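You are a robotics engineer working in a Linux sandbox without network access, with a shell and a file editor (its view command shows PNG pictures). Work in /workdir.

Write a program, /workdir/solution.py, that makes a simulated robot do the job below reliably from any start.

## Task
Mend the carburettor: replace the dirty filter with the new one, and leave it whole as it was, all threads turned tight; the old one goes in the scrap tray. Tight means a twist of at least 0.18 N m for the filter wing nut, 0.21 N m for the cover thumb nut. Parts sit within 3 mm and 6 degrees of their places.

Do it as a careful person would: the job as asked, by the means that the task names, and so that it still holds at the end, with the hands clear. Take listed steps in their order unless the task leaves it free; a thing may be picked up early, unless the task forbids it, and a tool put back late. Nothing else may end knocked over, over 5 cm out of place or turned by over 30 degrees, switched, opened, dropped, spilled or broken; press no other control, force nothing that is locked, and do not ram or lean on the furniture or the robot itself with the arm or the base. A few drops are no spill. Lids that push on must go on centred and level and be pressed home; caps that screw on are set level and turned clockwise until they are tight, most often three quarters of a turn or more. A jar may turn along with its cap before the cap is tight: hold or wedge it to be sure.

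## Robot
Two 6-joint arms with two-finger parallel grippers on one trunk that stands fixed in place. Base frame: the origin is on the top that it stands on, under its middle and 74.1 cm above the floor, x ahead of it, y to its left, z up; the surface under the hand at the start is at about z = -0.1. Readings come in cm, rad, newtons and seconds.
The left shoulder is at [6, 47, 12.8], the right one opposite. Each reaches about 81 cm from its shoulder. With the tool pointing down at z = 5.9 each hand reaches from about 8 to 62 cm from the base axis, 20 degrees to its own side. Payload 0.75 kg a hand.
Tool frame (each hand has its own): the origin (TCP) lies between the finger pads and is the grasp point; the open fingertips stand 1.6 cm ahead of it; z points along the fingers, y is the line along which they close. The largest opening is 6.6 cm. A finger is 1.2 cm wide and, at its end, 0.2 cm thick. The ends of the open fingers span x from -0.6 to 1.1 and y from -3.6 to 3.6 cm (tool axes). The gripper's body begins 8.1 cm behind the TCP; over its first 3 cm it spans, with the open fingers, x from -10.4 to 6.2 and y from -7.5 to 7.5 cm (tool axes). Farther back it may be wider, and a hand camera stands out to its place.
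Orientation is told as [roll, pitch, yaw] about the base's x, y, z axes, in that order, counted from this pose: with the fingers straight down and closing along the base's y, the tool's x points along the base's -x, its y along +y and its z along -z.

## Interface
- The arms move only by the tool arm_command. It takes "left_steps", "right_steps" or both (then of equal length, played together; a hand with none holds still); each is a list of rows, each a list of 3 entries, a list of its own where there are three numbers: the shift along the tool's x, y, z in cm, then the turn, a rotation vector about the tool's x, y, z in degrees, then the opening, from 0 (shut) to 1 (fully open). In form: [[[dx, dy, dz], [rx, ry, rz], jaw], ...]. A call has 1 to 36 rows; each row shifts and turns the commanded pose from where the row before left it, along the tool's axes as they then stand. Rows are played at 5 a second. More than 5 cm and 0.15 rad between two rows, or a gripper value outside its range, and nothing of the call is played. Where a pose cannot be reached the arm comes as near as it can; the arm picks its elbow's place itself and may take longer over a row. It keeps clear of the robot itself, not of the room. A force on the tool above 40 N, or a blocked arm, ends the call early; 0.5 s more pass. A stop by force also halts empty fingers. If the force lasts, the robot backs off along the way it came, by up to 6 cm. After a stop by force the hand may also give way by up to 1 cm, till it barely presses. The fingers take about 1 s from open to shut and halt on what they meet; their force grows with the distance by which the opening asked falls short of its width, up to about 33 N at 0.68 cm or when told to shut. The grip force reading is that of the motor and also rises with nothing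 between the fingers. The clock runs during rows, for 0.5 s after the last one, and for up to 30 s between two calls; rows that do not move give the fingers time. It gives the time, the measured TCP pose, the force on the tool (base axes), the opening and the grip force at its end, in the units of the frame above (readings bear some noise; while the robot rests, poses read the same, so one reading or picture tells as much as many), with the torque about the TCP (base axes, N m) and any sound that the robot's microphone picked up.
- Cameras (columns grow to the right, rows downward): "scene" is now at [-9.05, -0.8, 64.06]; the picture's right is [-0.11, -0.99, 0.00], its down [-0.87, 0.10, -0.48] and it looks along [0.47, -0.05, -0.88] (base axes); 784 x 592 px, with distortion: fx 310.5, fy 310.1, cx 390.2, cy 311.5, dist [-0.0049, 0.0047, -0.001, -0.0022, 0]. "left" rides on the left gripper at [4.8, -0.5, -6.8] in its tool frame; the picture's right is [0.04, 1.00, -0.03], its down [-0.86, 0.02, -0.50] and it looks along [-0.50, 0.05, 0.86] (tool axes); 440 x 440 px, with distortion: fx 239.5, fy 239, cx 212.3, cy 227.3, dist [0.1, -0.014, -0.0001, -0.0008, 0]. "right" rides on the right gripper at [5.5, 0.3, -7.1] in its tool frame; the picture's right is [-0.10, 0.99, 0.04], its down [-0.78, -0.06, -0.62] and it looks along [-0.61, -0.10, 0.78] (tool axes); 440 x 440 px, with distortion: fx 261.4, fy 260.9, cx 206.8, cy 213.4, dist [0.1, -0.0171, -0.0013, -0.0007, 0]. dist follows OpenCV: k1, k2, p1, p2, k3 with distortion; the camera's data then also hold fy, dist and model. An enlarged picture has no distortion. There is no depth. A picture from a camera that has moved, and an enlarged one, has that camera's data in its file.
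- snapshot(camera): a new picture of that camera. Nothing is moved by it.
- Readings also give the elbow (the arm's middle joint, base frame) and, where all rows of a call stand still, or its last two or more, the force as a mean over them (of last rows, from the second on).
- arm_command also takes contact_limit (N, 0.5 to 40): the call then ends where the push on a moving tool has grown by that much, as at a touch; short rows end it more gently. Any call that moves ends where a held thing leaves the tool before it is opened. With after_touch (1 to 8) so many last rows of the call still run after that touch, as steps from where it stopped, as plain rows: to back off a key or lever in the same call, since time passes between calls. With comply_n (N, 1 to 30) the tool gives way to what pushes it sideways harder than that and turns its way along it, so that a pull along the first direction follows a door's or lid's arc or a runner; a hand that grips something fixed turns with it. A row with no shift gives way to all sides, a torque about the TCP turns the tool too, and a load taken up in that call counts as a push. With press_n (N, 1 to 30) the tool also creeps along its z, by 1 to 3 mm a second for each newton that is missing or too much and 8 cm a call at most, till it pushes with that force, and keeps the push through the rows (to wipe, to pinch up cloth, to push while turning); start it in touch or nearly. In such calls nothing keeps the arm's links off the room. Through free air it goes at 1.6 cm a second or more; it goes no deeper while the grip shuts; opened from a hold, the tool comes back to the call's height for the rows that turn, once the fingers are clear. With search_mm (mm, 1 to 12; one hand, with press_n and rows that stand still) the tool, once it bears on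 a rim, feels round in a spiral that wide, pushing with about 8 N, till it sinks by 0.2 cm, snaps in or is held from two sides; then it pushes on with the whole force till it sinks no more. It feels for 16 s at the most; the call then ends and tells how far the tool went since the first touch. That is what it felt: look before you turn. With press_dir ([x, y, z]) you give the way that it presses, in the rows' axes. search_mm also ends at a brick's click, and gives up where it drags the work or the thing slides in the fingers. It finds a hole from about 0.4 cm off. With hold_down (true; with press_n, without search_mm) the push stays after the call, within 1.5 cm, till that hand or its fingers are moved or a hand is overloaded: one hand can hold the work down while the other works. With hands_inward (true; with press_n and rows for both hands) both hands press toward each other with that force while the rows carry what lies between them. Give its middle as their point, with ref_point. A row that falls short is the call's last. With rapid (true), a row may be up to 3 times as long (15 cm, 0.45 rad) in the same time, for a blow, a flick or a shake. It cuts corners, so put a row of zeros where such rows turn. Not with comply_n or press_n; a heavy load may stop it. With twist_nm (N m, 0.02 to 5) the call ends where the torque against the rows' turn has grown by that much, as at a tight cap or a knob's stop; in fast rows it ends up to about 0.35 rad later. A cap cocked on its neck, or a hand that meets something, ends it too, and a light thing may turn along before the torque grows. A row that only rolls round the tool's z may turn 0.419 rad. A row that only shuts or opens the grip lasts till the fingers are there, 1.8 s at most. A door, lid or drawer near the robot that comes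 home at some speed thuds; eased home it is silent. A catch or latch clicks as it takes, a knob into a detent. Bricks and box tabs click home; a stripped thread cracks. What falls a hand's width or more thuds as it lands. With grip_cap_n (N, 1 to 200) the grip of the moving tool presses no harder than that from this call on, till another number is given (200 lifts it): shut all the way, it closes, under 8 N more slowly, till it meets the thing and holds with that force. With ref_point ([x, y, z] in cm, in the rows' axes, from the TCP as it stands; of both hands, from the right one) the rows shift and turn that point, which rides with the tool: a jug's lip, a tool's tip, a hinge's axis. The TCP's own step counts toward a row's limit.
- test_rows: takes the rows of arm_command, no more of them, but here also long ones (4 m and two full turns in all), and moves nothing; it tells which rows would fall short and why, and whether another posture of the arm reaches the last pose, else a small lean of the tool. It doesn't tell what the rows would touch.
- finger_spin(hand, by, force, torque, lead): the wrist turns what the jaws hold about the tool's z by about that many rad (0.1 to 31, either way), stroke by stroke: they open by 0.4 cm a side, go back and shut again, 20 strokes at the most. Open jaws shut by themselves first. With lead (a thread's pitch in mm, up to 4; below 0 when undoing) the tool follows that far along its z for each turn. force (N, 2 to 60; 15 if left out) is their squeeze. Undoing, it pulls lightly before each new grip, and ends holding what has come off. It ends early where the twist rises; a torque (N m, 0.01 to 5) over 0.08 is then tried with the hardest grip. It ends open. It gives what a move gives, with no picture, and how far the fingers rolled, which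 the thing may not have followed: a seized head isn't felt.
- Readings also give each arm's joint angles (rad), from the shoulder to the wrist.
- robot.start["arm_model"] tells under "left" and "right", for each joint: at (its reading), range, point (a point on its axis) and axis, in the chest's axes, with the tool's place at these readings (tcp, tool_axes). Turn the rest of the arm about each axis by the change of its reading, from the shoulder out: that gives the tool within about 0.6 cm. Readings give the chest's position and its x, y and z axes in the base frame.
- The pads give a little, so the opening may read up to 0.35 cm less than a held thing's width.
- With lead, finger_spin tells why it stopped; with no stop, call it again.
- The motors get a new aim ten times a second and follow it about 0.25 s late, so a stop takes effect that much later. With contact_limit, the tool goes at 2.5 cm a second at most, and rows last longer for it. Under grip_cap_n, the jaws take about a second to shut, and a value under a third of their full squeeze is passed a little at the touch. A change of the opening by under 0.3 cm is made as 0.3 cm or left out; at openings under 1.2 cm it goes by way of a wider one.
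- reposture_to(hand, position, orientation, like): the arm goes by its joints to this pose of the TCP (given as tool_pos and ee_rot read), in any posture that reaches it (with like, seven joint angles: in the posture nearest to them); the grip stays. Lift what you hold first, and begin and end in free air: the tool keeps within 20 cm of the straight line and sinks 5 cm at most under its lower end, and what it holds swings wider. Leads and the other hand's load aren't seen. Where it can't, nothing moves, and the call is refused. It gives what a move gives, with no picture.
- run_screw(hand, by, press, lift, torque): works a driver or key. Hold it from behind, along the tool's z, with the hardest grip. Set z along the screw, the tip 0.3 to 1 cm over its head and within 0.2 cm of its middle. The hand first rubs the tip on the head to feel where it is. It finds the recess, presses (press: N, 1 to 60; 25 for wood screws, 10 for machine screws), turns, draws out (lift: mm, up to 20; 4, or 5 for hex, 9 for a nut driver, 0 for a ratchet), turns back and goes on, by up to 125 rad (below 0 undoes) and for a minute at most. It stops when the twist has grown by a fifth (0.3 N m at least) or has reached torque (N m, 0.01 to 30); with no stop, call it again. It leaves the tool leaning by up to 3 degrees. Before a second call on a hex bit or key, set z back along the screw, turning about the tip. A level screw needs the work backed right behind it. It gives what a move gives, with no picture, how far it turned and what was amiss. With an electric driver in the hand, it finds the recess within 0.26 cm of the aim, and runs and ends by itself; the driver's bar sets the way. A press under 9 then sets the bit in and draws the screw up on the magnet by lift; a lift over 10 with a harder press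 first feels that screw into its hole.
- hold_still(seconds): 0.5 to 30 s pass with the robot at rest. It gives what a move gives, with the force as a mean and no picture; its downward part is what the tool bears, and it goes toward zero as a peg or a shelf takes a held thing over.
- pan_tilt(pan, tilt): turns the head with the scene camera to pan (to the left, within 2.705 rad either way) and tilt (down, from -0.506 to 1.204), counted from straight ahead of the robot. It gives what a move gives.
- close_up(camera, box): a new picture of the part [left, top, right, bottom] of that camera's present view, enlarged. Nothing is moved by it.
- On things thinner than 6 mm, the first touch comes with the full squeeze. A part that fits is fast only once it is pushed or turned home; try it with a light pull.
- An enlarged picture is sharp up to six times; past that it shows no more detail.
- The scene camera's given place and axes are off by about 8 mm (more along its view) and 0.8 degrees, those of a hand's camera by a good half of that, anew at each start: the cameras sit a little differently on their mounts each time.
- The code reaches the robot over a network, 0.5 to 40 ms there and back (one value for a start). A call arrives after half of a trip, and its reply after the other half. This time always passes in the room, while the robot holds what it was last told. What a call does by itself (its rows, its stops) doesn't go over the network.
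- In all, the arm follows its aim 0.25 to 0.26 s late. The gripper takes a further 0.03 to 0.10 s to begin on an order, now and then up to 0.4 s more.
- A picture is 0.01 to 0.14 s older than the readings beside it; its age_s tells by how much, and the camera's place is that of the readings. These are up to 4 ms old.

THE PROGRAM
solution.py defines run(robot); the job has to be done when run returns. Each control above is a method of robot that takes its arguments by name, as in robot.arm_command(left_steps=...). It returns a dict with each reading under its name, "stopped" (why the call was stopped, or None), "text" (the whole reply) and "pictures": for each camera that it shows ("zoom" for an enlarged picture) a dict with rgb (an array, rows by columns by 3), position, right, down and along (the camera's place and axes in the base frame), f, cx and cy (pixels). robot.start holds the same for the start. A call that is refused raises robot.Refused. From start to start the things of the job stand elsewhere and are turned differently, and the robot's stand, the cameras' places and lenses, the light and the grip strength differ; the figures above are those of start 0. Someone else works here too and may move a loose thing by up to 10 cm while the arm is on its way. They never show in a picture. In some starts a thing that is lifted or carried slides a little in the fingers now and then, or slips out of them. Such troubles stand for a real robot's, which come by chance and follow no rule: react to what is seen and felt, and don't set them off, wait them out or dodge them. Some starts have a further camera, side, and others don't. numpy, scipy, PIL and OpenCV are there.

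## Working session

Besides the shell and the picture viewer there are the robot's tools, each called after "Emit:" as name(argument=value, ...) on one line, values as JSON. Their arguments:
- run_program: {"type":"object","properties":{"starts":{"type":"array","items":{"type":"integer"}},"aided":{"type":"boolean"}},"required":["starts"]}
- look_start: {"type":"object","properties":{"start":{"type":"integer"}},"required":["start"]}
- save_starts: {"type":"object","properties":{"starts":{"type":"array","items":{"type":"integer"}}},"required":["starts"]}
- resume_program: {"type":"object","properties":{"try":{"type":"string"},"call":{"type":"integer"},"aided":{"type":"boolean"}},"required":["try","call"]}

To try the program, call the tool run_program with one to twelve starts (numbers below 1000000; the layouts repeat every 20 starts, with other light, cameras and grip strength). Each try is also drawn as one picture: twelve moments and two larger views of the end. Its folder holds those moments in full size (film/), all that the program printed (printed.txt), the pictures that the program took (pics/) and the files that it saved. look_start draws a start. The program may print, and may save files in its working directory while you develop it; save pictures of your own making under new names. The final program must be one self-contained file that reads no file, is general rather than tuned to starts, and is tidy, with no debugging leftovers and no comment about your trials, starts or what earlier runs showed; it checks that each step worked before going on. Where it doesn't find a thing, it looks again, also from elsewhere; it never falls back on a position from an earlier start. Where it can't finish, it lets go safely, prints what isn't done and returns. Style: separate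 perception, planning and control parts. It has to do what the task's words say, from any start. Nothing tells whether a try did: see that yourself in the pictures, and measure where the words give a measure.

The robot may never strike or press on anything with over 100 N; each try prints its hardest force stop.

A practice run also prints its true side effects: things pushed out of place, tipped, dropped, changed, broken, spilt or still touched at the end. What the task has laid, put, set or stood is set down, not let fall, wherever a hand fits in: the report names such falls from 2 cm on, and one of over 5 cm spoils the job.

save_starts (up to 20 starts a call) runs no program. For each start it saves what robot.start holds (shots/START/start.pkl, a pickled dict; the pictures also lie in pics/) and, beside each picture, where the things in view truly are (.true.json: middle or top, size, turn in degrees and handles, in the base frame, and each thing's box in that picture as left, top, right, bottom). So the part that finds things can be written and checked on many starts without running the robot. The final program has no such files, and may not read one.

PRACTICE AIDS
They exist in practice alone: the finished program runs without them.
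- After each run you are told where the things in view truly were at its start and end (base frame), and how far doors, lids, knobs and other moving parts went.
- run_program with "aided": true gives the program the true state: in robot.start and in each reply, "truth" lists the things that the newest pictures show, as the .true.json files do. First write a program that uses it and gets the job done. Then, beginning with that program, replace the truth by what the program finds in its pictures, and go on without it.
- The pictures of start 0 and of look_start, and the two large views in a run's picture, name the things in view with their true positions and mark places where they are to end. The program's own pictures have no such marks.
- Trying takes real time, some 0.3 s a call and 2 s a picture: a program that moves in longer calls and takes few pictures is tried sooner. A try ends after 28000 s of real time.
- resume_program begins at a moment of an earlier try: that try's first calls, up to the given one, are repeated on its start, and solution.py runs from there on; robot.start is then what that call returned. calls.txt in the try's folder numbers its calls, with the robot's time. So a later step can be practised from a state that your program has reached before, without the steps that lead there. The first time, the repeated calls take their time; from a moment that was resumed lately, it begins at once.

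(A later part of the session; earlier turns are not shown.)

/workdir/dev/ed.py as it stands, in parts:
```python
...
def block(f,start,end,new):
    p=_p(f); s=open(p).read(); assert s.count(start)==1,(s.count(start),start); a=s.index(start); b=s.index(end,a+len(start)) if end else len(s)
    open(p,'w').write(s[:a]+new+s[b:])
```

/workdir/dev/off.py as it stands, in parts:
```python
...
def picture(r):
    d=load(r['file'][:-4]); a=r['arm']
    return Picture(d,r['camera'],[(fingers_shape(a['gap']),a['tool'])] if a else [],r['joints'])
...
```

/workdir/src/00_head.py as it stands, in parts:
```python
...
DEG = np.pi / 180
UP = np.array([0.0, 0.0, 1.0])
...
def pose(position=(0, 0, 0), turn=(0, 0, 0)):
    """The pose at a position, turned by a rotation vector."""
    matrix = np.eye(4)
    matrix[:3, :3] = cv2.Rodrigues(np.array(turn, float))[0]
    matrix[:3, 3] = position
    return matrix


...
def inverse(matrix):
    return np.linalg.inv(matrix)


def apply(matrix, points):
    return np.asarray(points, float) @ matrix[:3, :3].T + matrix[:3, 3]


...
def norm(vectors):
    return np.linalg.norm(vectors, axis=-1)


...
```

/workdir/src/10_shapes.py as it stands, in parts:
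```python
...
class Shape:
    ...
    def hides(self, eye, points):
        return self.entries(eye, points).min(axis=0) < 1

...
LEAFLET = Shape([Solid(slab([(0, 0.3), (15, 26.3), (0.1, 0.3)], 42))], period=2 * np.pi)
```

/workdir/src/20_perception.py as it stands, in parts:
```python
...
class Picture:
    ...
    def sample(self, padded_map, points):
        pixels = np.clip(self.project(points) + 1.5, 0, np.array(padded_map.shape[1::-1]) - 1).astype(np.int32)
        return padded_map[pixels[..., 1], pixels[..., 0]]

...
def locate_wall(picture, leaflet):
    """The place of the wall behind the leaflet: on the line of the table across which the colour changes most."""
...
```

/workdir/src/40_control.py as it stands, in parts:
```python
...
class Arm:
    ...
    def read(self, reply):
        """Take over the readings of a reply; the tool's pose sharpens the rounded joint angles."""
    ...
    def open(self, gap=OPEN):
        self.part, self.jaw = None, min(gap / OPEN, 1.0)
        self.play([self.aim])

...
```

```bash
cd /workdir && cat src/45_skills.py
```

```text
# ======================================================================================
# Control: looking, taking, putting and screwing
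# ======================================================================================

class Worker:
    """What one arm can do at the bench."""

    REST = (24, 0, 18)   # from the shoulder: clear of the bench and of the mast camera's view
    VIEWS = ((0, -1, 13), (0, -3, 17), (-5, -3, 16), (5, -3, 16), (0, 2, 24))   # in the camera's frame
    TIGHT, AIMED_TWIST = 0.28, 0.34   # N m, with room for the reading's error over the least that is asked

    def __init__(self, arm, world):
        self.arm, self.world = arm, world
        self.reach = Reach(arm.kinematics, world)

    # ---- going and looking

    def travel(self, goal):
        """Go to a pose by a way that is clear for the hand and for what it holds."""
        arm = self.arm
        if not arm.aim_known:
            arm.anchor()
        load = apply(arm.hold, BULKS[arm.part][0].corners) if arm.part else ()
        arm.follow(Planner(arm.kinematics, self.world.obstacles(), arm.gap, load).route(arm.tool, goal))

    def rest(self):
        self.travel(hand_pose(self.arm.kinematics.shoulder + self.REST, 0))

    def look(self, part, guess, radius):
        """A picture of the hand's camera in which to seek a thing near the guess."""
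        middle = apply(guess, part.shape.middle)
        return self.arm.look(middle, 0.65 * part.shape.size + radius, self.world.blockers(part))

    def sight(self, part, guess, radius, **options):
        """Where the hand's camera sees a thing near the guess, or None."""
        sighting = locate(self.look(part, guess, radius), part.shape, guess, radius, fineness=FINE, **options)
        return sighting and sighting.place

    def sight_resting(self, part, guess, radius, **options):
        """Where the hand's camera sees a thing that rests near the guess in any way, or None."""
        footing = self.world.under(part.shape.footing(guess))
        sighting = locate_resting(self.look(part, guess, radius), part, footing, radius,
                                  fineness=FINE, heights=self.world.ground_levels(footing), **options)
        return sighting and sighting.place

    def sight_loose(self, part):
        """Bring the place of a thing on the table up to date, and return it."""
        world, guess = self.world, self.world.places[part]
        place = self.sight_resting(part, guess, 2)
        if place is None:
            world.miss(part, guess[:3, 3])
            raise Trouble(f"the {part.name} is not where it was")
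        world.places[part] = place
        world.misses.pop(part, None)
        return place

    def sight_fitted(self, part):
        """Where a part sits on the stud, or None."""
        seat = self.world.seat(part)
        if part.pitch:
            heights = np.arange(-0.3, STUD_HEIGHT - part.seat + 0.2, 0.12)
            return self.sight(part, seat, 0.2, freedom=ON_THREAD, heights=heights, least=0.35)
        return self.sight(part, seat, 0.4, freedom=ON_STUD, heights=np.arange(-0.3, 1.7, 0.15), least=0.35)

    def seek_on_stud(self, part):
        """Look for a part on the stud, from several sides if need be. Returns its place or None."""
        for pick in self.reach.stud_picks(part)[:9:3]:
            self.travel(hover_pose(pick.tool(self.world.seat(part))))
            place = self.sight_fitted(part)
            if place is not None:
                return place
        return None

    def inspect(self, part):
        """The place of a part that should be on the stud."""
        place = self.seek_on_stud(part)
        if place is None:
            self.world.miss(part, self.world.axis)
            raise Trouble(f"the {part.name} is not to be seen on the stud")
        return place

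    def is_seated(self, part):
        place = self.inspect(part)
        return norm(place[:3, 3] - self.world.seat(part)[:3, 3]) < 0.35 and norm(place[:2, 2]) < 3 * DEG

    def lookouts(self, spot):
        """Hand poses from which its camera looks down on a spot of the table."""
        tilts = np.array([-15, 0, 15]) * DEG
        return self.reach.planner().viewpoints(self.arm.mount, spot, [(0, -5, 24), (0, -7, 33)], tilts, 3)

    # ---- calibrating

    def calibrate(self, views):
        """Calibrate the arm on the closed carburettor. Returns where it finds that, and its sightings."""
        arm, place, sightings = self.arm, self.world.carburettor, []
        viewpoints = partial(self.reach.planner().viewpoints, arm.mount, self.world.axis + 17 * UP, self.VIEWS)
        for tool in viewpoints(np.arange(-15, 46, 15) * DEG, 2 * views) + viewpoints([60 * DEG], views):
            self.travel(tool)
            doubt = 1.5 if len(sightings) > 2 else 4.0
            picture = arm.look(apply(place, 16 * UP), 6 + doubt)
            sighting = locate(picture, CARBURETTOR, place, doubt, ROUGHLY_STANDING, FINE,
                              heights=np.linspace(-0.5, 0.5, 5) * doubt, least=0.55)
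            if sighting:
                sightings.append(sighting)
                place, errors = calibrate(arm.kinematics, arm.mount, sightings)
                while max(errors) > 2 and len(sightings) > 1:
                    del sightings[np.argmax(errors)]
                    place, errors = calibrate(arm.kinematics, arm.mount, sightings)
                if len(sightings) == views:
                    break
        if len(sightings) < 4:
            raise Trouble(f"the {arm.name} hand's camera does not make out the carburettor")
        return place, sightings

    def touch_cover(self):
        """Touch the cover's deck with a finger on either side of its knob; returns the joints at the touch."""
        arm, deck = self.arm, self.world.axis + COVER_DECK * UP
        goal = hand_pose(deck, self.reach.stud_picks(THUMB_NUT)[0].yaw) @ pose(-FINGERTIPS)
        self.travel(nudged(goal, 5 * UP))
        arm.open(AJAR)
        arm.glide(nudged(goal, 2.5 * UP))
        if not arm.lower(nudged(goal, 0.5 * UP), 2.0):
            raise Trouble("the cover is not to be felt")
        touch = arm.joints
        arm.glide(hover_pose(goal))
        arm.open()
        return touch

    # ---- taking

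    def clasp(self, pick, place, aloft=0.0):
        """Close in on a part and grip it; the gap of the fingers tells whether they have it."""
        arm, part, tool = self.arm, pick.part, pick.tool(place, aloft)
        arm.glide(tool)
        arm.settle(tool, *((0.04, 0.08) if part.pitch else (0.12, 0.15)))
        arm.shut(pick.grip.force)
        if abs(arm.gap - pick.grip.width) > 0.3:
            raise Trouble(f"the fingers missed the {part.name}")
        arm.part, arm.hold = part, inverse(arm.tool) @ place

    def lift(self):
        """Lift the held part clear of where it stands."""
        arm, part, place = self.arm, self.arm.part, self.arm.tool @ self.arm.hold
        site = self.world.site_at(part, place)
        goal = nudged(arm.tool, (site.footing - part.shape.footing(place) + site.lift) * UP)
        for extra in (0, 0.5, 1.0):
            if arm.height < goal[2, 3] - 0.5:
                arm.glide(nudged(goal, extra * UP), 0.4)
        if arm.height < goal[2, 3] - 0.5:
            raise Trouble(f"the {part.name} does not come up")
        self.world.remove(part)

    def take(self, pick):
        """Take a part and lift it. False if it turns out to lie otherwise than the pick was planned for."""
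        world, part = self.world, pick.part
        expected = world.place_of(part)
        planned = pick.tool(expected)
        self.travel(hover_pose(planned))
        if part in world.fitted:
            place = self.sight_fitted(part)
            if place is None:
                place = self.inspect(part)
                self.travel(hover_pose(planned))
        else:
            place = self.sight_loose(part)
            pick = pick.aligned(place)
            change = inverse(planned) @ pick.tool(place)
            if norm(change[:3, 3]) > 0.7 or max(norm(turn_of(change)), norm(place[:, 2] - expected[:, 2])) > 15 * DEG:
                return False
        self.arm.glide(nudged(pick.tool(place), UP))
        self.clasp(pick, place)
        self.lift()
        return True

    def check_hold(self):
        """See whether the held part has slid in the fingers."""
        arm = self.arm
        place = self.sight(arm.part, arm.tool @ arm.hold, 0.8, freedom=IN_HAND, heights=np.arange(-4, 3) * 0.2,
                           turned=False)
        if place is not None:
            arm.hold = inverse(arm.tool) @ place

    # ---- putting

    def carry_to(self, site):
        """Bring the held part over a site. Returns the hand's pose for having it there."""
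        arm = self.arm
        self.travel(nudged(site.tool(arm.part, arm.hold), site.lift * UP))
        self.check_hold()
        return site.tool(arm.part, arm.hold)

    def let_go(self):
        self.arm.relax()
        self.arm.open()
        self.arm.glide(hover_pose(self.arm.tool))

    def set_down(self, site):
        """Lower the held part until it stands at the site, then let go of it."""
        arm, part = self.arm, self.arm.part
        goal = self.carry_to(site)
        if not arm.lower(goal, 1.8) or abs(arm.height - goal[2, 3]) > 1.1:
            raise Trouble(f"the {part.name} does not come to stand")
        self.world.places[part] = nudged(goal @ arm.hold, (arm.tool - goal)[:3, 3] * (1, 1, 0))
        self.let_go()

    def park(self):
        """Set the held part down on a free spot of the table."""
        self.set_down(self.reach.parking(self.arm.part, self.arm.hold))

    def slip_on(self, site, slack):
        """Lower the held part onto the stud until it rests within `slack` of its seat."""
        arm, part = self.arm, self.arm.part
        goal = self.carry_to(site)
        if part.pitch and (norm(arm.hold[:2, 3]) > 0.4 or norm(arm.hold[:2, 2]) > 8 * DEG):
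            raise Trouble(f"the {part.name} has slid in the fingers")
        arm.settle(nudged(goal, (site.lift - 0.5) * UP), 0.06, 0.2, apply(arm.hold, part.hole * UP))
        for _ in range(3):
            arm.lower(goal, 0.8, apply(arm.hold, part.hole * UP), STUD_HEIGHT - part.seat - part.hole)
            self.check_hold()
            if (arm.tool @ arm.hold)[2, 3] < site.footing[2] + slack:
                return
            goal = site.tool(part, arm.hold)
            arm.feel_in()
        raise Trouble(f"the {part.name} does not go down on the stud")

    def fit(self, site):
        self.slip_on(site, 0.35)
        self.world.fitted.append(self.arm.part)
        self.let_go()

    # ---- nuts

    def strokes(self, part, way):
        """Grip the nut on the stud again and again; yields how far it may then be turned (`way` 1 is clockwise)."""
        arm, seat, grip = self.arm, self.world.seat(part), part.turning_grip(way)
        end, start = self.reach.planner(STUD).stroke(part, seat)[::way]
        place = self.inspect(part)
        rise, spin = place[2, 3] - seat[2, 3], bearing(place[:, 0])
        for _ in range(28):
            arm.open(AJAR)
            aloft = max(rise, 0)
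            place = nudged(seat, aloft * UP, spin * UP)
            pick = Pick(part, grip, start if grip.yaw is None else start - way * np.pi / 2).aligned(place)
            arm.roll(arm.kinematics.true_joints(pick.tool(place))[5] - arm.joints[5])
            self.clasp(pick, place, aloft)
            before = arm.joints[5]
            yield pick.yaw - end
            if arm.gap < grip.width - 0.3:
                raise Trouble(f"the fingers slid off the {part.name}")
            turned = arm.joints[5] - before
            rise, spin = rise - part.pitch * turned / (2 * np.pi), spin - turned
            arm.relax()
        raise Trouble(f"the {part.name} turns without end")

    def unscrew(self, part):
        """Turn a nut back until it comes along with a light pull, and lift it off."""
        for angle in self.strokes(part, -1):
            self.arm.roll(angle, 12 * DEG, twist_nm=0.8)
            if self.arm.tug():
                return self.lift()

    def start_thread(self):
        """Set the held nut on the stud and turn it until the thread holds it."""
        arm, part = self.arm, self.arm.part
        end, start = self.reach.planner(STUD).stroke(part, self.world.seat(part))
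        for _ in range(3):
            self.slip_on(replace(self.world.stud_site(part), yaw=start), 1.3)
            self.world.fitted.append(part)
            arm.roll(start - end, 8 * DEG, twist_nm=0.2)
            if not arm.tug():
                return self.let_go()
            self.lift()
        raise Trouble(f"the thread of the {part.name} does not take")

    def tighten(self, part):
        """Run a nut down until it stops, then twist it tight with two grips running. Returns the twist that it bore.

        What is read while the nut runs free counts as friction.
        """
        arm, free_run, borne = self.arm, [], [0.0]
        for angle in self.strokes(part, 1):
            end = arm.joints[5] + angle
            if borne[-1] > self.TIGHT or arm.roll(angle - 20 * DEG, 6 * DEG, twist_nm=0.2):
                friction = np.median(free_run) if free_run else 0.15
                borne.append(arm.wind_up(self.AIMED_TWIST + friction, end) - friction)
                if min(borne[-2:]) > self.TIGHT:
                    self.let_go()
                    return borne[-1]
            else:
                free_run.append(abs(arm.twist))
                if len(free_run) == 1 and arm.tug():
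                    self.lift()
                    raise Trouble(f"the {part.name} is not on the thread")

    # ---- after a trouble

    def back_off(self):
        """Get the hand into free air. It keeps a loose part that it holds."""
        if self.arm.part is None or self.arm.part in self.world.fitted:
            self.let_go()
        else:
            self.lift()
```

```bash
cd /workdir && cat src/50_job.py; cat dev/slips.py; cat dev/build.sh; cat dev/ed.py; ls dev
```

```text
# ======================================================================================
# The job
# ======================================================================================

class Job:
    TRIES = 12

    def __init__(self, robot):
        arms = [Arm(robot, name) for name in ("left", "right")]
        self.world = World([arm.kinematics.shoulder for arm in arms])
        self.workers = [Worker(arm, self.world) for arm in arms]
        self.scene = SceneCamera(robot)
        self.busy = None     # the worker whose arm is over the bench
        self.upset = False   # whether a trouble has broken off its work
        self.troubles = (Trouble, robot.Refused)

    @property
    def fitter(self):
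        """The worker nearest to the carburettor."""
        return self.workers[0]

    def holder(self, part):
        return next((worker for worker in self.workers if worker.arm.part is part), None)

    def engage(self, worker):
        """Clear the bench for a worker, or for the mast camera if it is None."""
        if self.busy not in (None, worker):
            self.busy.rest()
        self.busy = worker
        return worker

    # ---- getting to know the bench

    def survey(self):
        """Find the leaflet and the carburettor with the mast camera."""
        world = self.world
        for worker in self.workers:
            worker.rest()
        for pan in (0, 0.4, -0.4):
            leaflet = locate(self.scene.turn(pan, 1.0), LEAFLET, pose((40, 0, 0)), 35, ROUGHLY_STANDING, FINE)
            if not leaflet:
                continue
            world.leaflet = leaflet.place
            picture = self.scene.look(20 * heading(2 * pan), 33)
            sighting = locate(picture, CARBURETTOR, pose(BENCH), 35, UPRIGHT, heights=(-2.5, 0, 2),
                              allowed=world.before_leaflet)
            if sighting:
                along = picture.camera[:3, 2]
                world.carburettor = nudged(sighting.place, -along * sighting.place[2, 3] / along[2])
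                world.fitted = [DIRTY_FILTER, WING_NUT, COVER, THUMB_NUT]
                return
        raise Trouble("the carburettor is not to be seen")

    def adopt(self, carburettor):
        """Bring all that the mast camera tells into line with a better place of the carburettor."""
        world = self.world
        shift = carburettor[:3, 3] - world.axis
        world.carburettor, world.leaflet = carburettor, nudged(world.leaflet, shift)
        self.scene.shift = self.scene.shift + shift

    def calibrate(self):
        """Calibrate both arms on the carburettor: by sight, and its height by touch."""
        self.workers.sort(key=lambda worker: norm(worker.arm.kinematics.shoulder - self.world.axis))
        fitter, helper = self.workers
        place, sightings = self.engage(fitter).calibrate(9)
        self.adopt(place)
        self.adopt(calibrate(fitter.arm.kinematics, fitter.arm.mount, sightings, fitter.touch_cover())[0])
        place, _ = self.engage(helper).calibrate(6)
        helper.arm.kinematics.shift += self.world.axis - place[:3, 3]

    def views(self, part, near):
        """Pictures in which to seek a thing, the likeliest first, each with the middle and the radius of the search."""
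        world, blockers = self.world, self.world.blockers(part)
        radius = 13 if part.pitch else 42
        for middle in world.tiles(near, radius):
            self.engage(None)
            yield self.scene.look(middle, 0.8 * radius, blockers), middle, radius
        for middle, worker in itertools.product(world.tiles(near, 20)[:5], self.workers):
            for tool in worker.lookouts(middle):
                self.engage(worker).travel(tool)
                yield worker.arm.look(middle, 20, blockers), middle, 22

    def confirm(self, part, place):
        """Whether a hand's camera, too, sees a thing at this place."""
        lookouts = [(worker, tool) for worker in self.workers for tool in worker.lookouts(part.shape.footing(place))]
        for worker, tool in lookouts[:2]:
            self.engage(worker).travel(tool)
            if worker.sight_resting(part, place, 4, least=0.5) is not None:
                return True
        return False

    def find(self, part):
        """Seek a thing whose place is not known: on the stud if it was lost there, then all over the bench."""
        world = self.world
        if part in world.places or part in world.fitted or self.holder(part):
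            return
        near = world.misses[part][0] if part in world.misses else world.under(BENCH)
        if part in world.misses and part.grips and norm(near - world.axis) < 4:
            if self.engage(self.fitter).seek_on_stud(part) is not None:
                world.fitted.append(part)
                del world.misses[part]
                return
        for picture, middle, radius in self.views(part, near):
            sighting = locate_resting(picture, part, middle, radius, SURE, allowed=partial(world.may_lie, part))
            if sighting and (sighting.score >= SURE or self.confirm(part, sighting.place)):
                world.places[part] = sighting.place
                return
        raise Trouble(f"the {part.name} is not to be seen")

    def review(self, part):
        """See with the mast camera whether a loose thing has been moved, and note where to."""
        world, place = self.world, self.world.places[part]
        picture = self.scene.look(place[:3, 3], 10 + part.shape.size / 2, world.blockers(part))
        sighting = locate(picture, part.shape, place, 12, least=0.55)
        moved = sighting and norm(part.shape.footing(sighting.place) - part.shape.footing(place)) > 1.5
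        if moved:
            world.places[part] = sighting.place
        return moved

    def look_over(self):
        """Take the hands clear and see how the loose things stand."""
        self.engage(None)
        for part in self.world.places:
            self.review(part)

    # ---- moving parts

    def plan(self, part, goal, finishers):
        """The next carry on a part's way to the goal, its worker, and whether it is the last one."""
        for margin, stops in itertools.product(MARGINS, range(len(TIPS) + 1)):
            workers = {Reach(worker.arm.kinematics, self.world, margin): worker for worker in self.workers}
            last = [reach for reach, worker in workers.items() if worker in finishers]
            carry = plan_carry(list(workers), last, part, self.world.place_of(part), goal, stops)
            if carry:
                return carry, workers[carry.reach], stops == 0
        raise Trouble(f"the {part.name} is out of reach")

    def fetch(self, part, goal, finishers):
        """Get a part into the hand of one of the finishers. Returns that one, and the goal with the hand's yaw."""
        holder = self.holder(part)
        if holder:
            self.engage(holder)
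            site = None if goal.on_stud else holder.reach.put(part, holder.arm.hold, goal)
            if site:
                return holder, site
            holder.park()
        self.find(part)
        for _ in range(8):
            carry, worker, last = self.plan(part, goal, finishers)
            if self.engage(worker).take(carry.pick):
                if last:
                    return worker, carry.site
                worker.set_down(carry.site)
        raise Trouble(f"the {part.name} cannot be got hold of")

    def take_off(self, part):
        """Take a part off the stud and stand it on the table."""
        self.find(part)
        if part in self.world.fitted and part.pitch:
            self.engage(self.fitter).unscrew(part)
        elif part in self.world.fitted:
            self.fetch(part, self.world.stud_site(part), [self.fitter])
        if self.holder(part):
            self.engage(self.holder(part)).park()

    def scrap(self, part):
        """Stand a part in the scrap tray."""
        world = self.world
        self.find(TRAY)
        self.find(part)
        if part in world.places and world.in_tray(part):
            return
        worker, site = self.fetch(part, world.tray_site(), self.workers)
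        worker.carry_to(site)
        if self.review(TRAY):
            raise Trouble("the scrap tray has been moved")
        worker.set_down(site)
        worker.sight_loose(part)
        self.engage(None)
        self.review(TRAY)
        if not world.in_tray(part):
            raise Trouble(f"the {part.name} is not in the tray")

    def put_on(self, part):
        """Fit a part on the stud, tight if it is a nut, and see that it sits on its seat."""
        world, fitter = self.world, self.fitter
        self.find(part)
        if part not in world.fitted:
            _, site = self.fetch(part, world.stud_site(part), [fitter])
            if part.pitch:
                fitter.start_thread()
            else:
                fitter.fit(site)
        if part.pitch:
            twist = self.engage(fitter).tighten(part)
            print(f"The {part.name} is tight: it bore a twist of {twist:.2f} N m.")
        if not self.engage(fitter).is_seated(part):
            self.take_off(part)
            raise Trouble(f"the {part.name} did not go down to its seat")

    def check_scrap(self, part):
        """See that a part is still in the tray, and put it back if it is not."""
        self.look_over()
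        self.scrap(part)

    def withdraw(self):
        """Set down whatever is still held and take the hands clear."""
        for worker in self.workers:
            if worker.arm.part:
                self.engage(worker).park()
        self.engage(None)

    # ---- the order of the work

    def regroup(self):
        """After a trouble, take the hand clear and see how things stand."""
        if self.busy:
            self.busy.back_off()
        self.look_over()
        self.upset = False

    def persist(self, step):
        """Do a step; after a trouble, go on with it from where things then stand. True if it gets done."""
        for _ in range(self.TRIES):
            try:
                if self.upset:
                    self.regroup()
                step()
                return True
            except self.troubles as trouble:
                print("Trouble:", trouble)
                self.upset = True
                if isinstance(trouble, Dropped):
                    self.world.miss(trouble.part, trouble.position)
        return False

    def steps(self):
        """The steps of the job in their order, as (name, action) pairs."""
        def each(verb, action, *parts):
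            return [(f"{verb} the {part.name}", partial(action, part)) for part in parts]

        return [("find the carburettor", self.survey),
                ("calibrate the arms", self.calibrate),
                *each("find", self.find, TRAY, NEW_FILTER),
                *each("take off", self.take_off, THUMB_NUT, COVER, WING_NUT),
                *each("scrap", self.scrap, DIRTY_FILTER),
                *each("fit", self.put_on, NEW_FILTER, WING_NUT, COVER, THUMB_NUT),
                *each("check on", self.check_scrap, DIRTY_FILTER)]


def run(robot):
    job = Job(robot)
    steps = job.steps()
    while steps and job.persist(steps[0][1]):
        del steps[0]
    undone = [name for name, _ in steps]
    if not job.persist(job.withdraw):
        undone.append("take the hands clear")
    print("Not done: " + "; ".join(undone) if undone else "Done.")

# practice-only: let go of the held part now and then in mid-carry, to exercise the recovery
Job.TRIES=6
_rng=np.random.default_rng(); _S['left']=3
_travel=Worker.travel
def _travel2(self,goal):
    _S['carry']=self.arm if self.arm.part and _S['left'] and _rng.random()<0.33 else None
    try: return _travel(self,goal)
    finally: _S['carry']=None
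Worker.travel=_travel2
def _arm_command(s,**k):
    a=_S.get('carry'); rows=a and k.get(a.name+'_steps')
    if rows and len(rows)>10:
        n=_rng.integers(1,min(len(rows)-2,26)); _S['left']-=1; _S['carry']=None
        for r in rows[n:n+3]: r[2]=min((a.gap+0.7)/OPEN,1)
        rows[n+3:]=[[[0,0,0],[0,0,0],j] for j in [rows[n][2]]+[0]*6]
    return _Robot.__getattr__(s,'arm_command')(**k)
_Robot.arm_command=_arm_command
_log_print=print
def print(*a,**k):
    if not str(a[0]).startswith('The '): _log_print(*a,**k)
#!/bin/sh
cd /workdir && cat src/*.py dev/hooks.py $1 > solution.py && python -m py_compile solution.py
# tiny editing helper: sub(file, old, new); block(file, start, end, new)
def _p(f):
    import glob; return glob.glob(f'/workdir/src/{f}*.py')[0] if f[0].isdigit() else f
def sub(f,old,new):
    p=_p(f); s=open(p).read(); assert s.count(old)==1,(s.count(old),old); open(p,'w').write(s.replace(old,new))
def block(f,start,end,new):
    p=_p(f); s=open(p).read(); assert s.count(start)==1,(s.count(start),start); a=s.index(start); b=s.index(end,a+len(start)) if end else len(s)
    open(p,'w').write(s[:a]+new+s[b:])
base0.py
base1.py
build.sh
cal0.pkl
cal20.pkl
cal40.pkl
calib1.py
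calib2.py
drops.py
ed.py
fitdims.py
fric.py
fric2.py
hooks.py
layouts.py
lg.sh
lint.py
load.py
mont.py
multi.py
off.py
plays.py
plotfr.py
resume.py
show.py
slips.py
snap.py
t_dist.py
t_new.py
t_plan.py
t_scene.py
t_stud.py
tight.py
touch.py
tr.py
worlds.pkl
zooms.py
zstat.py
```

```bash
cd /workdir && cat /tmp/v.py; cat dev/snap.py; cat dev/hooks.py; cat dev/resume.py; ls runs | tail -40 | tr '\n' ' '
```

```text
exec(open('/workdir/dev/snap.py').read())
ims=[]
for run in sorted(glob.glob('/workdir/runs/04[67]*'))[:20]:
    r=[r for r in recs(os.path.basename(run)) if r['shape']=='LEAFLET'][0]; p=picture(r); t=time.time(); W=locate_wall(p,r['place'])
    print(run[-3:],W[0,3].round(),round(bearing(W[:,0])/DEG),(W[0,3]-r['place'][0,3]).round(),round(time.time()-t,1),end=' | ')
    im=p.rgb[...,::-1].astype(np.uint8).copy()
    for u in p.project(apply(W,np.outer(np.arange(-50,51,3),(0,1,0)))): cv2.circle(im,tuple(u.astype(int)),3,(0,255,0),-1)
    ims.append(cv2.resize(im[40:300,130:650],(300,150),interpolation=cv2.INTER_AREA))
cv2.imwrite('/tmp/m.png',np.vstack([np.hstack(ims[i:i+5]) for i in range(0,20,5)]))
p,j=pic('055_start409',181,COVER); t=time.time(); p.blockers=[]; s=locate_leaning(p,COVER.shape,j.world.axis+15*UP,3.5,.3); print(s.score,apply(s.place,COVER.shape.middle),np.arccos(s.place[2,2])/DEG,time.time()-t)
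# offline access to the job state of a logged run
exec(open('/workdir/dev/off.py').read())
import io,zlib,types
class _R:
    class Refused(Exception): pass
def snap(run,call):
    S=pickle.load(open(glob.glob(f'/workdir/runs/{run}/snaps.pkl')[0],'rb')); k=max(n for n in S if n<=call)
    class U(pickle.Unpickler):
        def persistent_load(s,k): return _R if k=='@robot' else _R.Refused if k=='@refused' else globals()[k]
    return U(io.BytesIO(zlib.decompress(S[k]))).load()
def pic(run,call,sought=None):
    r=[r for r in recs(run) if r['zoom']==call][0]; p=picture(r); j=snap(run,call)
    if sought: p.blockers=[*p.blockers,*j.world.blockers(sought)]
    return p,j

# ---- development hooks (never part of the final program)
import pickle, time, traceback
np.set_printoptions(precision=2,suppress=True,linewidth=220)
_LOG=open('log.txt','w'); _S=dict(depth=0,calls=0,zooms=0,clock=0,recs=[],truth={},new={},plays=[],quiet=0,job=None)
import re
_print=print
def print(*a,**k):
    if a[0]!='Trouble:': _print(*a,**k)
def log(*a):
    t=''.join(f" <T {k.replace('filter ','').replace('cover t','t')[:5]} {v[0]} y{v[1]:.0f} t{v[2]}>" for k,v in _S['new'].items()); _S['new'].clear()
    print(f"{_S['calls']:4d} {_S['clock']:4.0f} "+' '*_S['depth']+re.sub(' +',' ',' '.join(map(str,a))+t).replace('[ ','[').replace(' ]',']'),file=_LOG,flush=True)
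def _ps(m): 
    return f"{m[:3,3]} yaw {bearing(m[:,0])/DEG:.0f} lean {np.arcsin(np.clip(m[:2,2],-1,1))/DEG}{'' if m[2,2]>0 else ' v'}"
def _s(x):
    if isinstance(x,Part): return x.name
    if isinstance(x,np.ndarray) and x.shape==(4,4): return _ps(x)
    if isinstance(x,Site): return f"Site{x.footing}{f' tip {x.tip/DEG:.0f}' if x.tip else ''} y{x.yaw/DEG:.0f}"
    if isinstance(x,Pick): return f"Pick({x.part.name} w{x.grip.width} y{x.yaw/DEG:.0f} t{x.tilt/DEG:.0f})"
    if isinstance(x,Worker): return x.arm.name
    if isinstance(x,(float,np.floating)): return f"{x:.2f}"
    if isinstance(x,(tuple,list)): return '('+', '.join(map(_s,x))+')'
    if isinstance(x,dict): return ''
    if callable(x): return getattr(x,'__name__','f')
    return str(x)[:80]
def _arm(a):
    t=a.tool; y,ti=yaw_and_tilt(t); w=_S['job'].world
    rel=apply(t,(0,0,PADS))-(w.axis if w.carburettor is not None else 0)
    return f"| {a.name[0]} {rel} y{y/DEG:.0f} t {ti/DEG:.1f} F {a.force} M {a.twist:.2f} gap {a.gap:.2f}"+(f" foot {(t@a.hold)[:3,3]-w.axis}" if a.part else '')
def _wrap(cls,name,after=True,before=True):
    f=getattr(cls,name,None)
    if f is None: return
    def g(self,*a,**k):
        if cls is Job: _S['job']=self
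        if before: log(name,*map(_s,a))
        _S['depth']+=1; c=_S['calls']; q=_S['quiet']; _S['quiet']+=name in ('lower','wind_up')
        try: r=f(self,*a,**k)
        except Exception as e:
            if not getattr(e,'_seen',0):
                log('!!',name,type(e).__name__,e); e._seen=1; _S.setdefault('troubles',[]).append(f"{_S['calls']}:{e}".replace('the ','').replace(' from fingers','')[:50])
                if not isinstance(e,Trouble): log(traceback.format_exc())
            raise
        finally: _S['depth']-=1; _S['quiet']=q
        if after and not q: log('=' if before else '.',name,f"({_S['calls']-c})",'' if r is None else _s(r),_arm(self) if cls is Arm else '')
        return r
    g.__name__=name
    setattr(cls,name,g)
for n in 'anchor settle lower roll wind_up tug feel_in shut'.split(): _wrap(Arm,n,before=False)
for n,f in list(vars(Worker).items()):
    if callable(f) and n not in ('__init__','look','lookouts','sight','sight_fitted','sight_resting','sight_loose','seek_on_stud','inspect','strokes','travel','rest','clasp','check_hold','let_go','carry_to','lift'): _wrap(Worker,n,after=False)
for n in ('travel','clasp','check_hold'): _wrap(Worker,n,after=False,before=False)
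_read=Arm.read
def _read2(self,r):
    _read(self,r)
    if hasattr(self,'aim'): _S['plays'].append((_S['calls'],self.name,self.aim.copy(),self.joints.copy(),self.force,self.twist,self.gap,self.aim_known,self.tool,dict(_S['truth']),r.get(self.name+'_moment')))
Arm.read=_read2
for n,f in list(vars(Job).items()):
    if callable(f) and n not in ('__init__','views','engage','holder','persist','find','plan','review','regroup'): _wrap(Job,n,after=False)
_names={id(v):k for k,v in list(globals().items()) if isinstance(v,Shape)}; _names.update({id(v.shape):k for k,v in list(globals().items()) if isinstance(v,Part)})
def _rec(picture,shape,guess,r,note):
    nm=_names.get(id(shape),'?'); arm=getattr(picture,'arm',None); w=_S['job'].world
    _S['recs'].append(dict(zoom=picture.zoom,call=_S['calls'],shape=nm,guess=guess,place=r and r.place,score=r and r.score,camera=picture.camera,joints=picture.joints,arm=arm,axis=None if w.carburettor is None else w.axis.copy(),note=note))
    pickle.dump(_S['recs'],open('recs.pkl','wb'))
    extra=''
    if r and arm and arm['held']==nm: extra=' HOLD '+_ps(inverse(arm['tool'])@r.place)
    log(note,f'#{picture.zoom}',nm,'none' if not r else f"{r.score:.2f} d {r.place[:3,3]-guess[:3,3]} {_ps(r.place)}"+extra)
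_locate=locate
def locate(picture,shape,guess,*a,**k):
    t=time.process_time(); r=_locate(picture,shape,guess,*a,**k); _rec(picture,shape,guess,r,f'locate[{time.process_time()-t:.1f}s]'); return r
_calibrate=calibrate
def calibrate(k,m,s,touch=None):
    p,e=_calibrate(k,m,s,touch); log('calib',k.offsets/DEG,(inverse(m)@k.camera_error@m)[:3,3],p[:3,3],np.array(e)); return p,e
def _look(cls):
    f=cls.look
    def g(self,*a,**k):
        p=f(self,*a,**k); p.zoom=_S['calls']
        if cls is Arm: p.arm=dict(name=self.name,mount=self.mount,tool=self.tool,gap=self.gap,held=self.part and _names[id(self.part.shape)],shoulder=self.kinematics.shoulder)
        return p
    cls.look=g
_look(Arm); _look(SceneCamera)
class _Robot:
    def __init__(s,r): s.r=r; s.start=r.start; s.Refused=r.Refused; s.peak=0
    def __getattr__(s,n):
        def g(**k):
            _S['calls']+=1
            r=getattr(s.r,n)(**k); _S['clock']=r.get('clock',_S['clock'])
            if r.get('stopped'): log('STOP',r['stopped'][:150])
            for l in r.get('text','').splitlines():
                if 'sound' in l.lower() or 'heard' in l.lower() or 'microphone' in l.lower(): log('SOUND',l[:200])
            for h in ('left','right'):
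                if h+'_ft_force' in r:
                    F=norm(r[h+'_ft_force']); s.peak=max(s.peak,F)
                    if F>25: log('FORCE',h,r[h+'_ft_force'])
            for t in r.get('truth') or []:
                if 'centre' in t:
                    v=(t['centre'],t.get('yaw'),t.get('tilt'))
                    if _S['truth'].get(t['name'])!=v: _S['truth'][t['name']]=v; _S['new'][t['name']]=v
            return r
        return g
_run=run
def run(robot):
    R=_Robot(robot); t=time.process_time()
    try: _run(R)
    except Exception as e: _print('CRASH',repr(e)[:200],[f'{f.name}:{f.line}'[:90] for f in traceback.extract_tb(e.__traceback__) if f.name!='g'][-2:])
    finally: pickle.dump(_S['plays'],open('plays.pkl','wb')); _print('peak',round(R.peak),'cpu',round(time.process_time()-t),_S.get('troubles',''))
import io, base64, zlib
_named={id(v):k for k,v in list(globals().items()) if isinstance(v,(Part,Solid,Shape,type)) and not k.startswith('_')}
class _P(pickle.Pickler):
    def persistent_id(s,o):
        if isinstance(o,_Robot): return '@robot'
        if isinstance(o,type) and o.__name__=='Refused': return '@refused'
        return _named.get(id(o))
_S['snaps']={}
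def _snapping(name):
    f=getattr(Arm,name)
    def g(self,*a,**k):
        try: return f(self,*a,**k)
        finally:
            b=io.BytesIO(); _P(b).dump(_S['job']); _S['snaps'][_S['calls']]=zlib.compress(b.getvalue())
    setattr(Arm,name,g)
_snapping('play'); _snapping('anchor')
_run2=run
def run(robot):
    try: _run2(robot)
    finally: pickle.dump(_S['snaps'],open('snaps.pkl','wb'))
def _restore(R,text):
    class U(pickle.Unpickler):
        def persistent_load(s,k): return R if k=='@robot' else R.Refused if k=='@refused' else globals()[k]
    job=_S['job']=U(io.BytesIO(zlib.decompress(base64.b64decode(text)))).load(); return job
Reach.margin=0.7
# resume.py RUN CALL tail.py : tail defines go(job)
import sys,pickle,base64,glob,os
S=pickle.load(open(glob.glob(f'/workdir/runs/{sys.argv[1]}/snaps.pkl')[0],'rb')); c=int(sys.argv[2]); k=max(n for n in S if n<=c)
open('/tmp/tail.py','w').write(open(sys.argv[3]).read()+f"\ndef _run(R):\n    _S['calls']={c}\n    go(_restore(R,{base64.b64encode(S[k])!r}))\n")
os.system('sh /workdir/dev/build.sh /tmp/tail.py'); print('state of call',k)
049_start314 049_start315 049_start316 049_start317 049_start318 049_start319 049_start320 049_start321 049_start322 049_start323 049_start332 050_start1013 050_start1014 050_start1015 050_start1016 050_start1017 050_start1018 050_start1019 050_start1020 050_start1023 050_start1026 050_start1028 050_start1032 051_start1016 051_start1023 052_start1016 053_start1016 054_start1016 055_start401 055_start402 055_start403 055_start404 055_start405 055_start406 055_start407 055_start408 055_start409 055_start410 055_start411 055_start412 
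```

```bash
cd /workdir && python /tmp/v.py
```

```text
201 74.0 8 33.0 0.1 | 202 78.0 6 39.0 0.1 | 203 74.0 6 31.0 0.1 | 204 75.0 3 29.0 0.1 | 205 93.0 9 43.0 0.1 | 206 65.0 0 26.0 0.1 | 207 84.0 16 37.0 0.1 | 208 69.0 -6 25.0 0.1 | 209 66.0 -3 22.0 0.1 | 210 65.0 -3 24.0 0.1 | 211 74.0 6 25.0 0.1 | 212 72.0 0 44.0 0.1 | 213 68.0 -7 28.0 0.1 | 214 62.0 1 28.0 0.1 | 215 71.0 3 28.0 0.1 | 216 70.0 -6 25.0 0.1 | 217 75.0 -8 44.0 0.1 | 218 93.0 12 43.0 0.1 | 219 67.0 -2 24.0 0.1 | 220 73.0 -2 36.0 0.1 | 0.8829572897425308 [23.71 11.95 13.91] 26.990994213476366 3.8110198974609375
```

View /tmp/m.png

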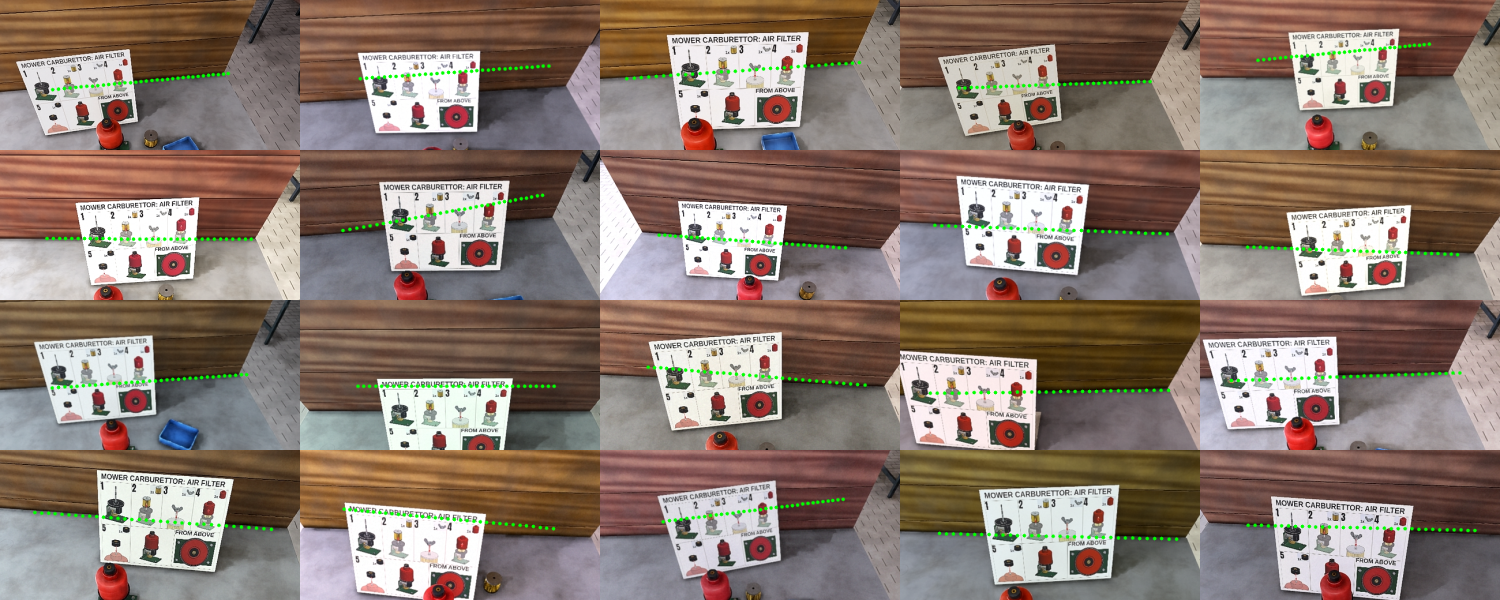

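```bash
cd /workdir && cat > /tmp/e.py <<'E'
exec(open('dev/ed.py').read())
block('20','def locate_wall','class Camera:','''def locate_wall(picture, leaflet):
    """The place of the wall behind the leaflet: on the line of the table across which the colour changes most."""
    colours, line = np.pad(picture.rgb, ((1, 1), (1, 1), (0, 0))), np.outer(np.arange(-55, 56), (0, 1, 0))

    def contrast(place):
        before, behind = (apply(place, line + (side, 0, 0)) for side in (-1.5, 1.5))
        change = picture.sample(colours, before) - picture.sample(colours, behind)
        shown = ~LEAFLET.hides(apply(inverse(leaflet), picture.eye), apply(inverse(leaflet), before))
        return norm(np.median(change[shown], axis=0)) if shown.any() else 0.0

    lines = itertools.product(leaflet[0, 3] + np.arange(12, 42), np.arange(-16, 17) * DEG)
    return max((pose((x, 0, leaflet[2, 3]), yaw * UP) for x, yaw in lines), key=contrast)


''')
E
python /tmp/e.py; cat dev/off.py | head -30; sed -i '$d' /tmp/v.py; python /tmp/v.py
```

```text
# offline helpers: library + picture loading + overlays
import glob,os,sys,json,pickle,time
for _f in sorted(glob.glob('/workdir/src/*.py')): exec(compile(open(_f).read(),_f,'exec'))
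np.set_printoptions(precision=2,suppress=True,linewidth=200)
sys.path.insert(0,'/workdir/dev'); from mont import mont
def load(path):
    d=json.load(open(path+'.json')); d['rgb']=cv2.imread(path+'.png')[...,::-1].copy(); return d
def overlay(pic,items,text='',up=1):
    im=cv2.resize((255*(pic.rgb[...,::-1]/255)**.8).astype(np.uint8),None,fx=up,fy=up)
    for shape,place,*c in items:
        P,N,_=pic.outline(shape,place,260)
        for u in pic.project(apply(place,P)): cv2.circle(im,tuple((((u+.5)*up-.5)*16).astype(int)),14,c[0] if c else (0,255,0),-1,cv2.LINE_AA,4)
    cv2.putText(im,text,(4,im.shape[0]-8),0,.55*im.shape[1]/440,(0,255,255),2); return im

def recs(run):
    run=glob.glob(f'/workdir/runs/{run}')[0]
    R=pickle.load(open(run+'/recs.pkl','rb'))
    calls=[int(l.split()[0]) for l in open(run+'/calls.txt') if 'close_up' in l]
    files=sorted(glob.glob(run+'/pics/*_zoom.png'),key=lambda f:int(os.path.basename(f).split('_')[0]))
    fmap=dict(zip(calls[::-1],files[::-1]))
    for r in R:
        r['file']=fmap.get(r['zoom']); r['run']=run
        g=globals().get(r['shape']); r['S']=getattr(g,'shape',g)
    return R
def picture(r):
    d=load(r['file'][:-4]); a=r['arm']
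    return Picture(d,r['camera'],[(fingers_shape(a['gap']),a['tool'])] if a else [],r['joints'])
def plot(series,out='/tmp/m.png',W=1500,H=170,x=None):
    im=np.full((H*len(series),W,3),255,np.uint8)
    for k,(name,ys) in enumerate(series):
201 74.0 8 33.0 0.1 | 202 61.0 6 22.0 0.1 | 203 74.0 5 31.0 0.1 | 204 75.0 3 29.0 0.1 | 205 70.0 1 20.0 0.1 | 206 64.0 0 25.0 0.1 | 207 73.0 6 26.0 0.1 | 208 69.0 -6 25.0 0.1 | 209 66.0 -3 22.0 0.1 | 210 65.0 -3 24.0 0.1 | 211 74.0 6 25.0 0.1 | 212 54.0 0 26.0 0.1 | 213 63.0 -3 23.0 0.1 | 214 61.0 3 27.0 0.1 | 215 71.0 3 28.0 0.1 | 216 71.0 -5 26.0 0.1 | 217 67.0 -6 36.0 0.1 | 218 74.0 3 24.0 0.1 | 219 67.0 -2 24.0 0.1 | 220 70.0 -2 33.0 0.1 | 
```

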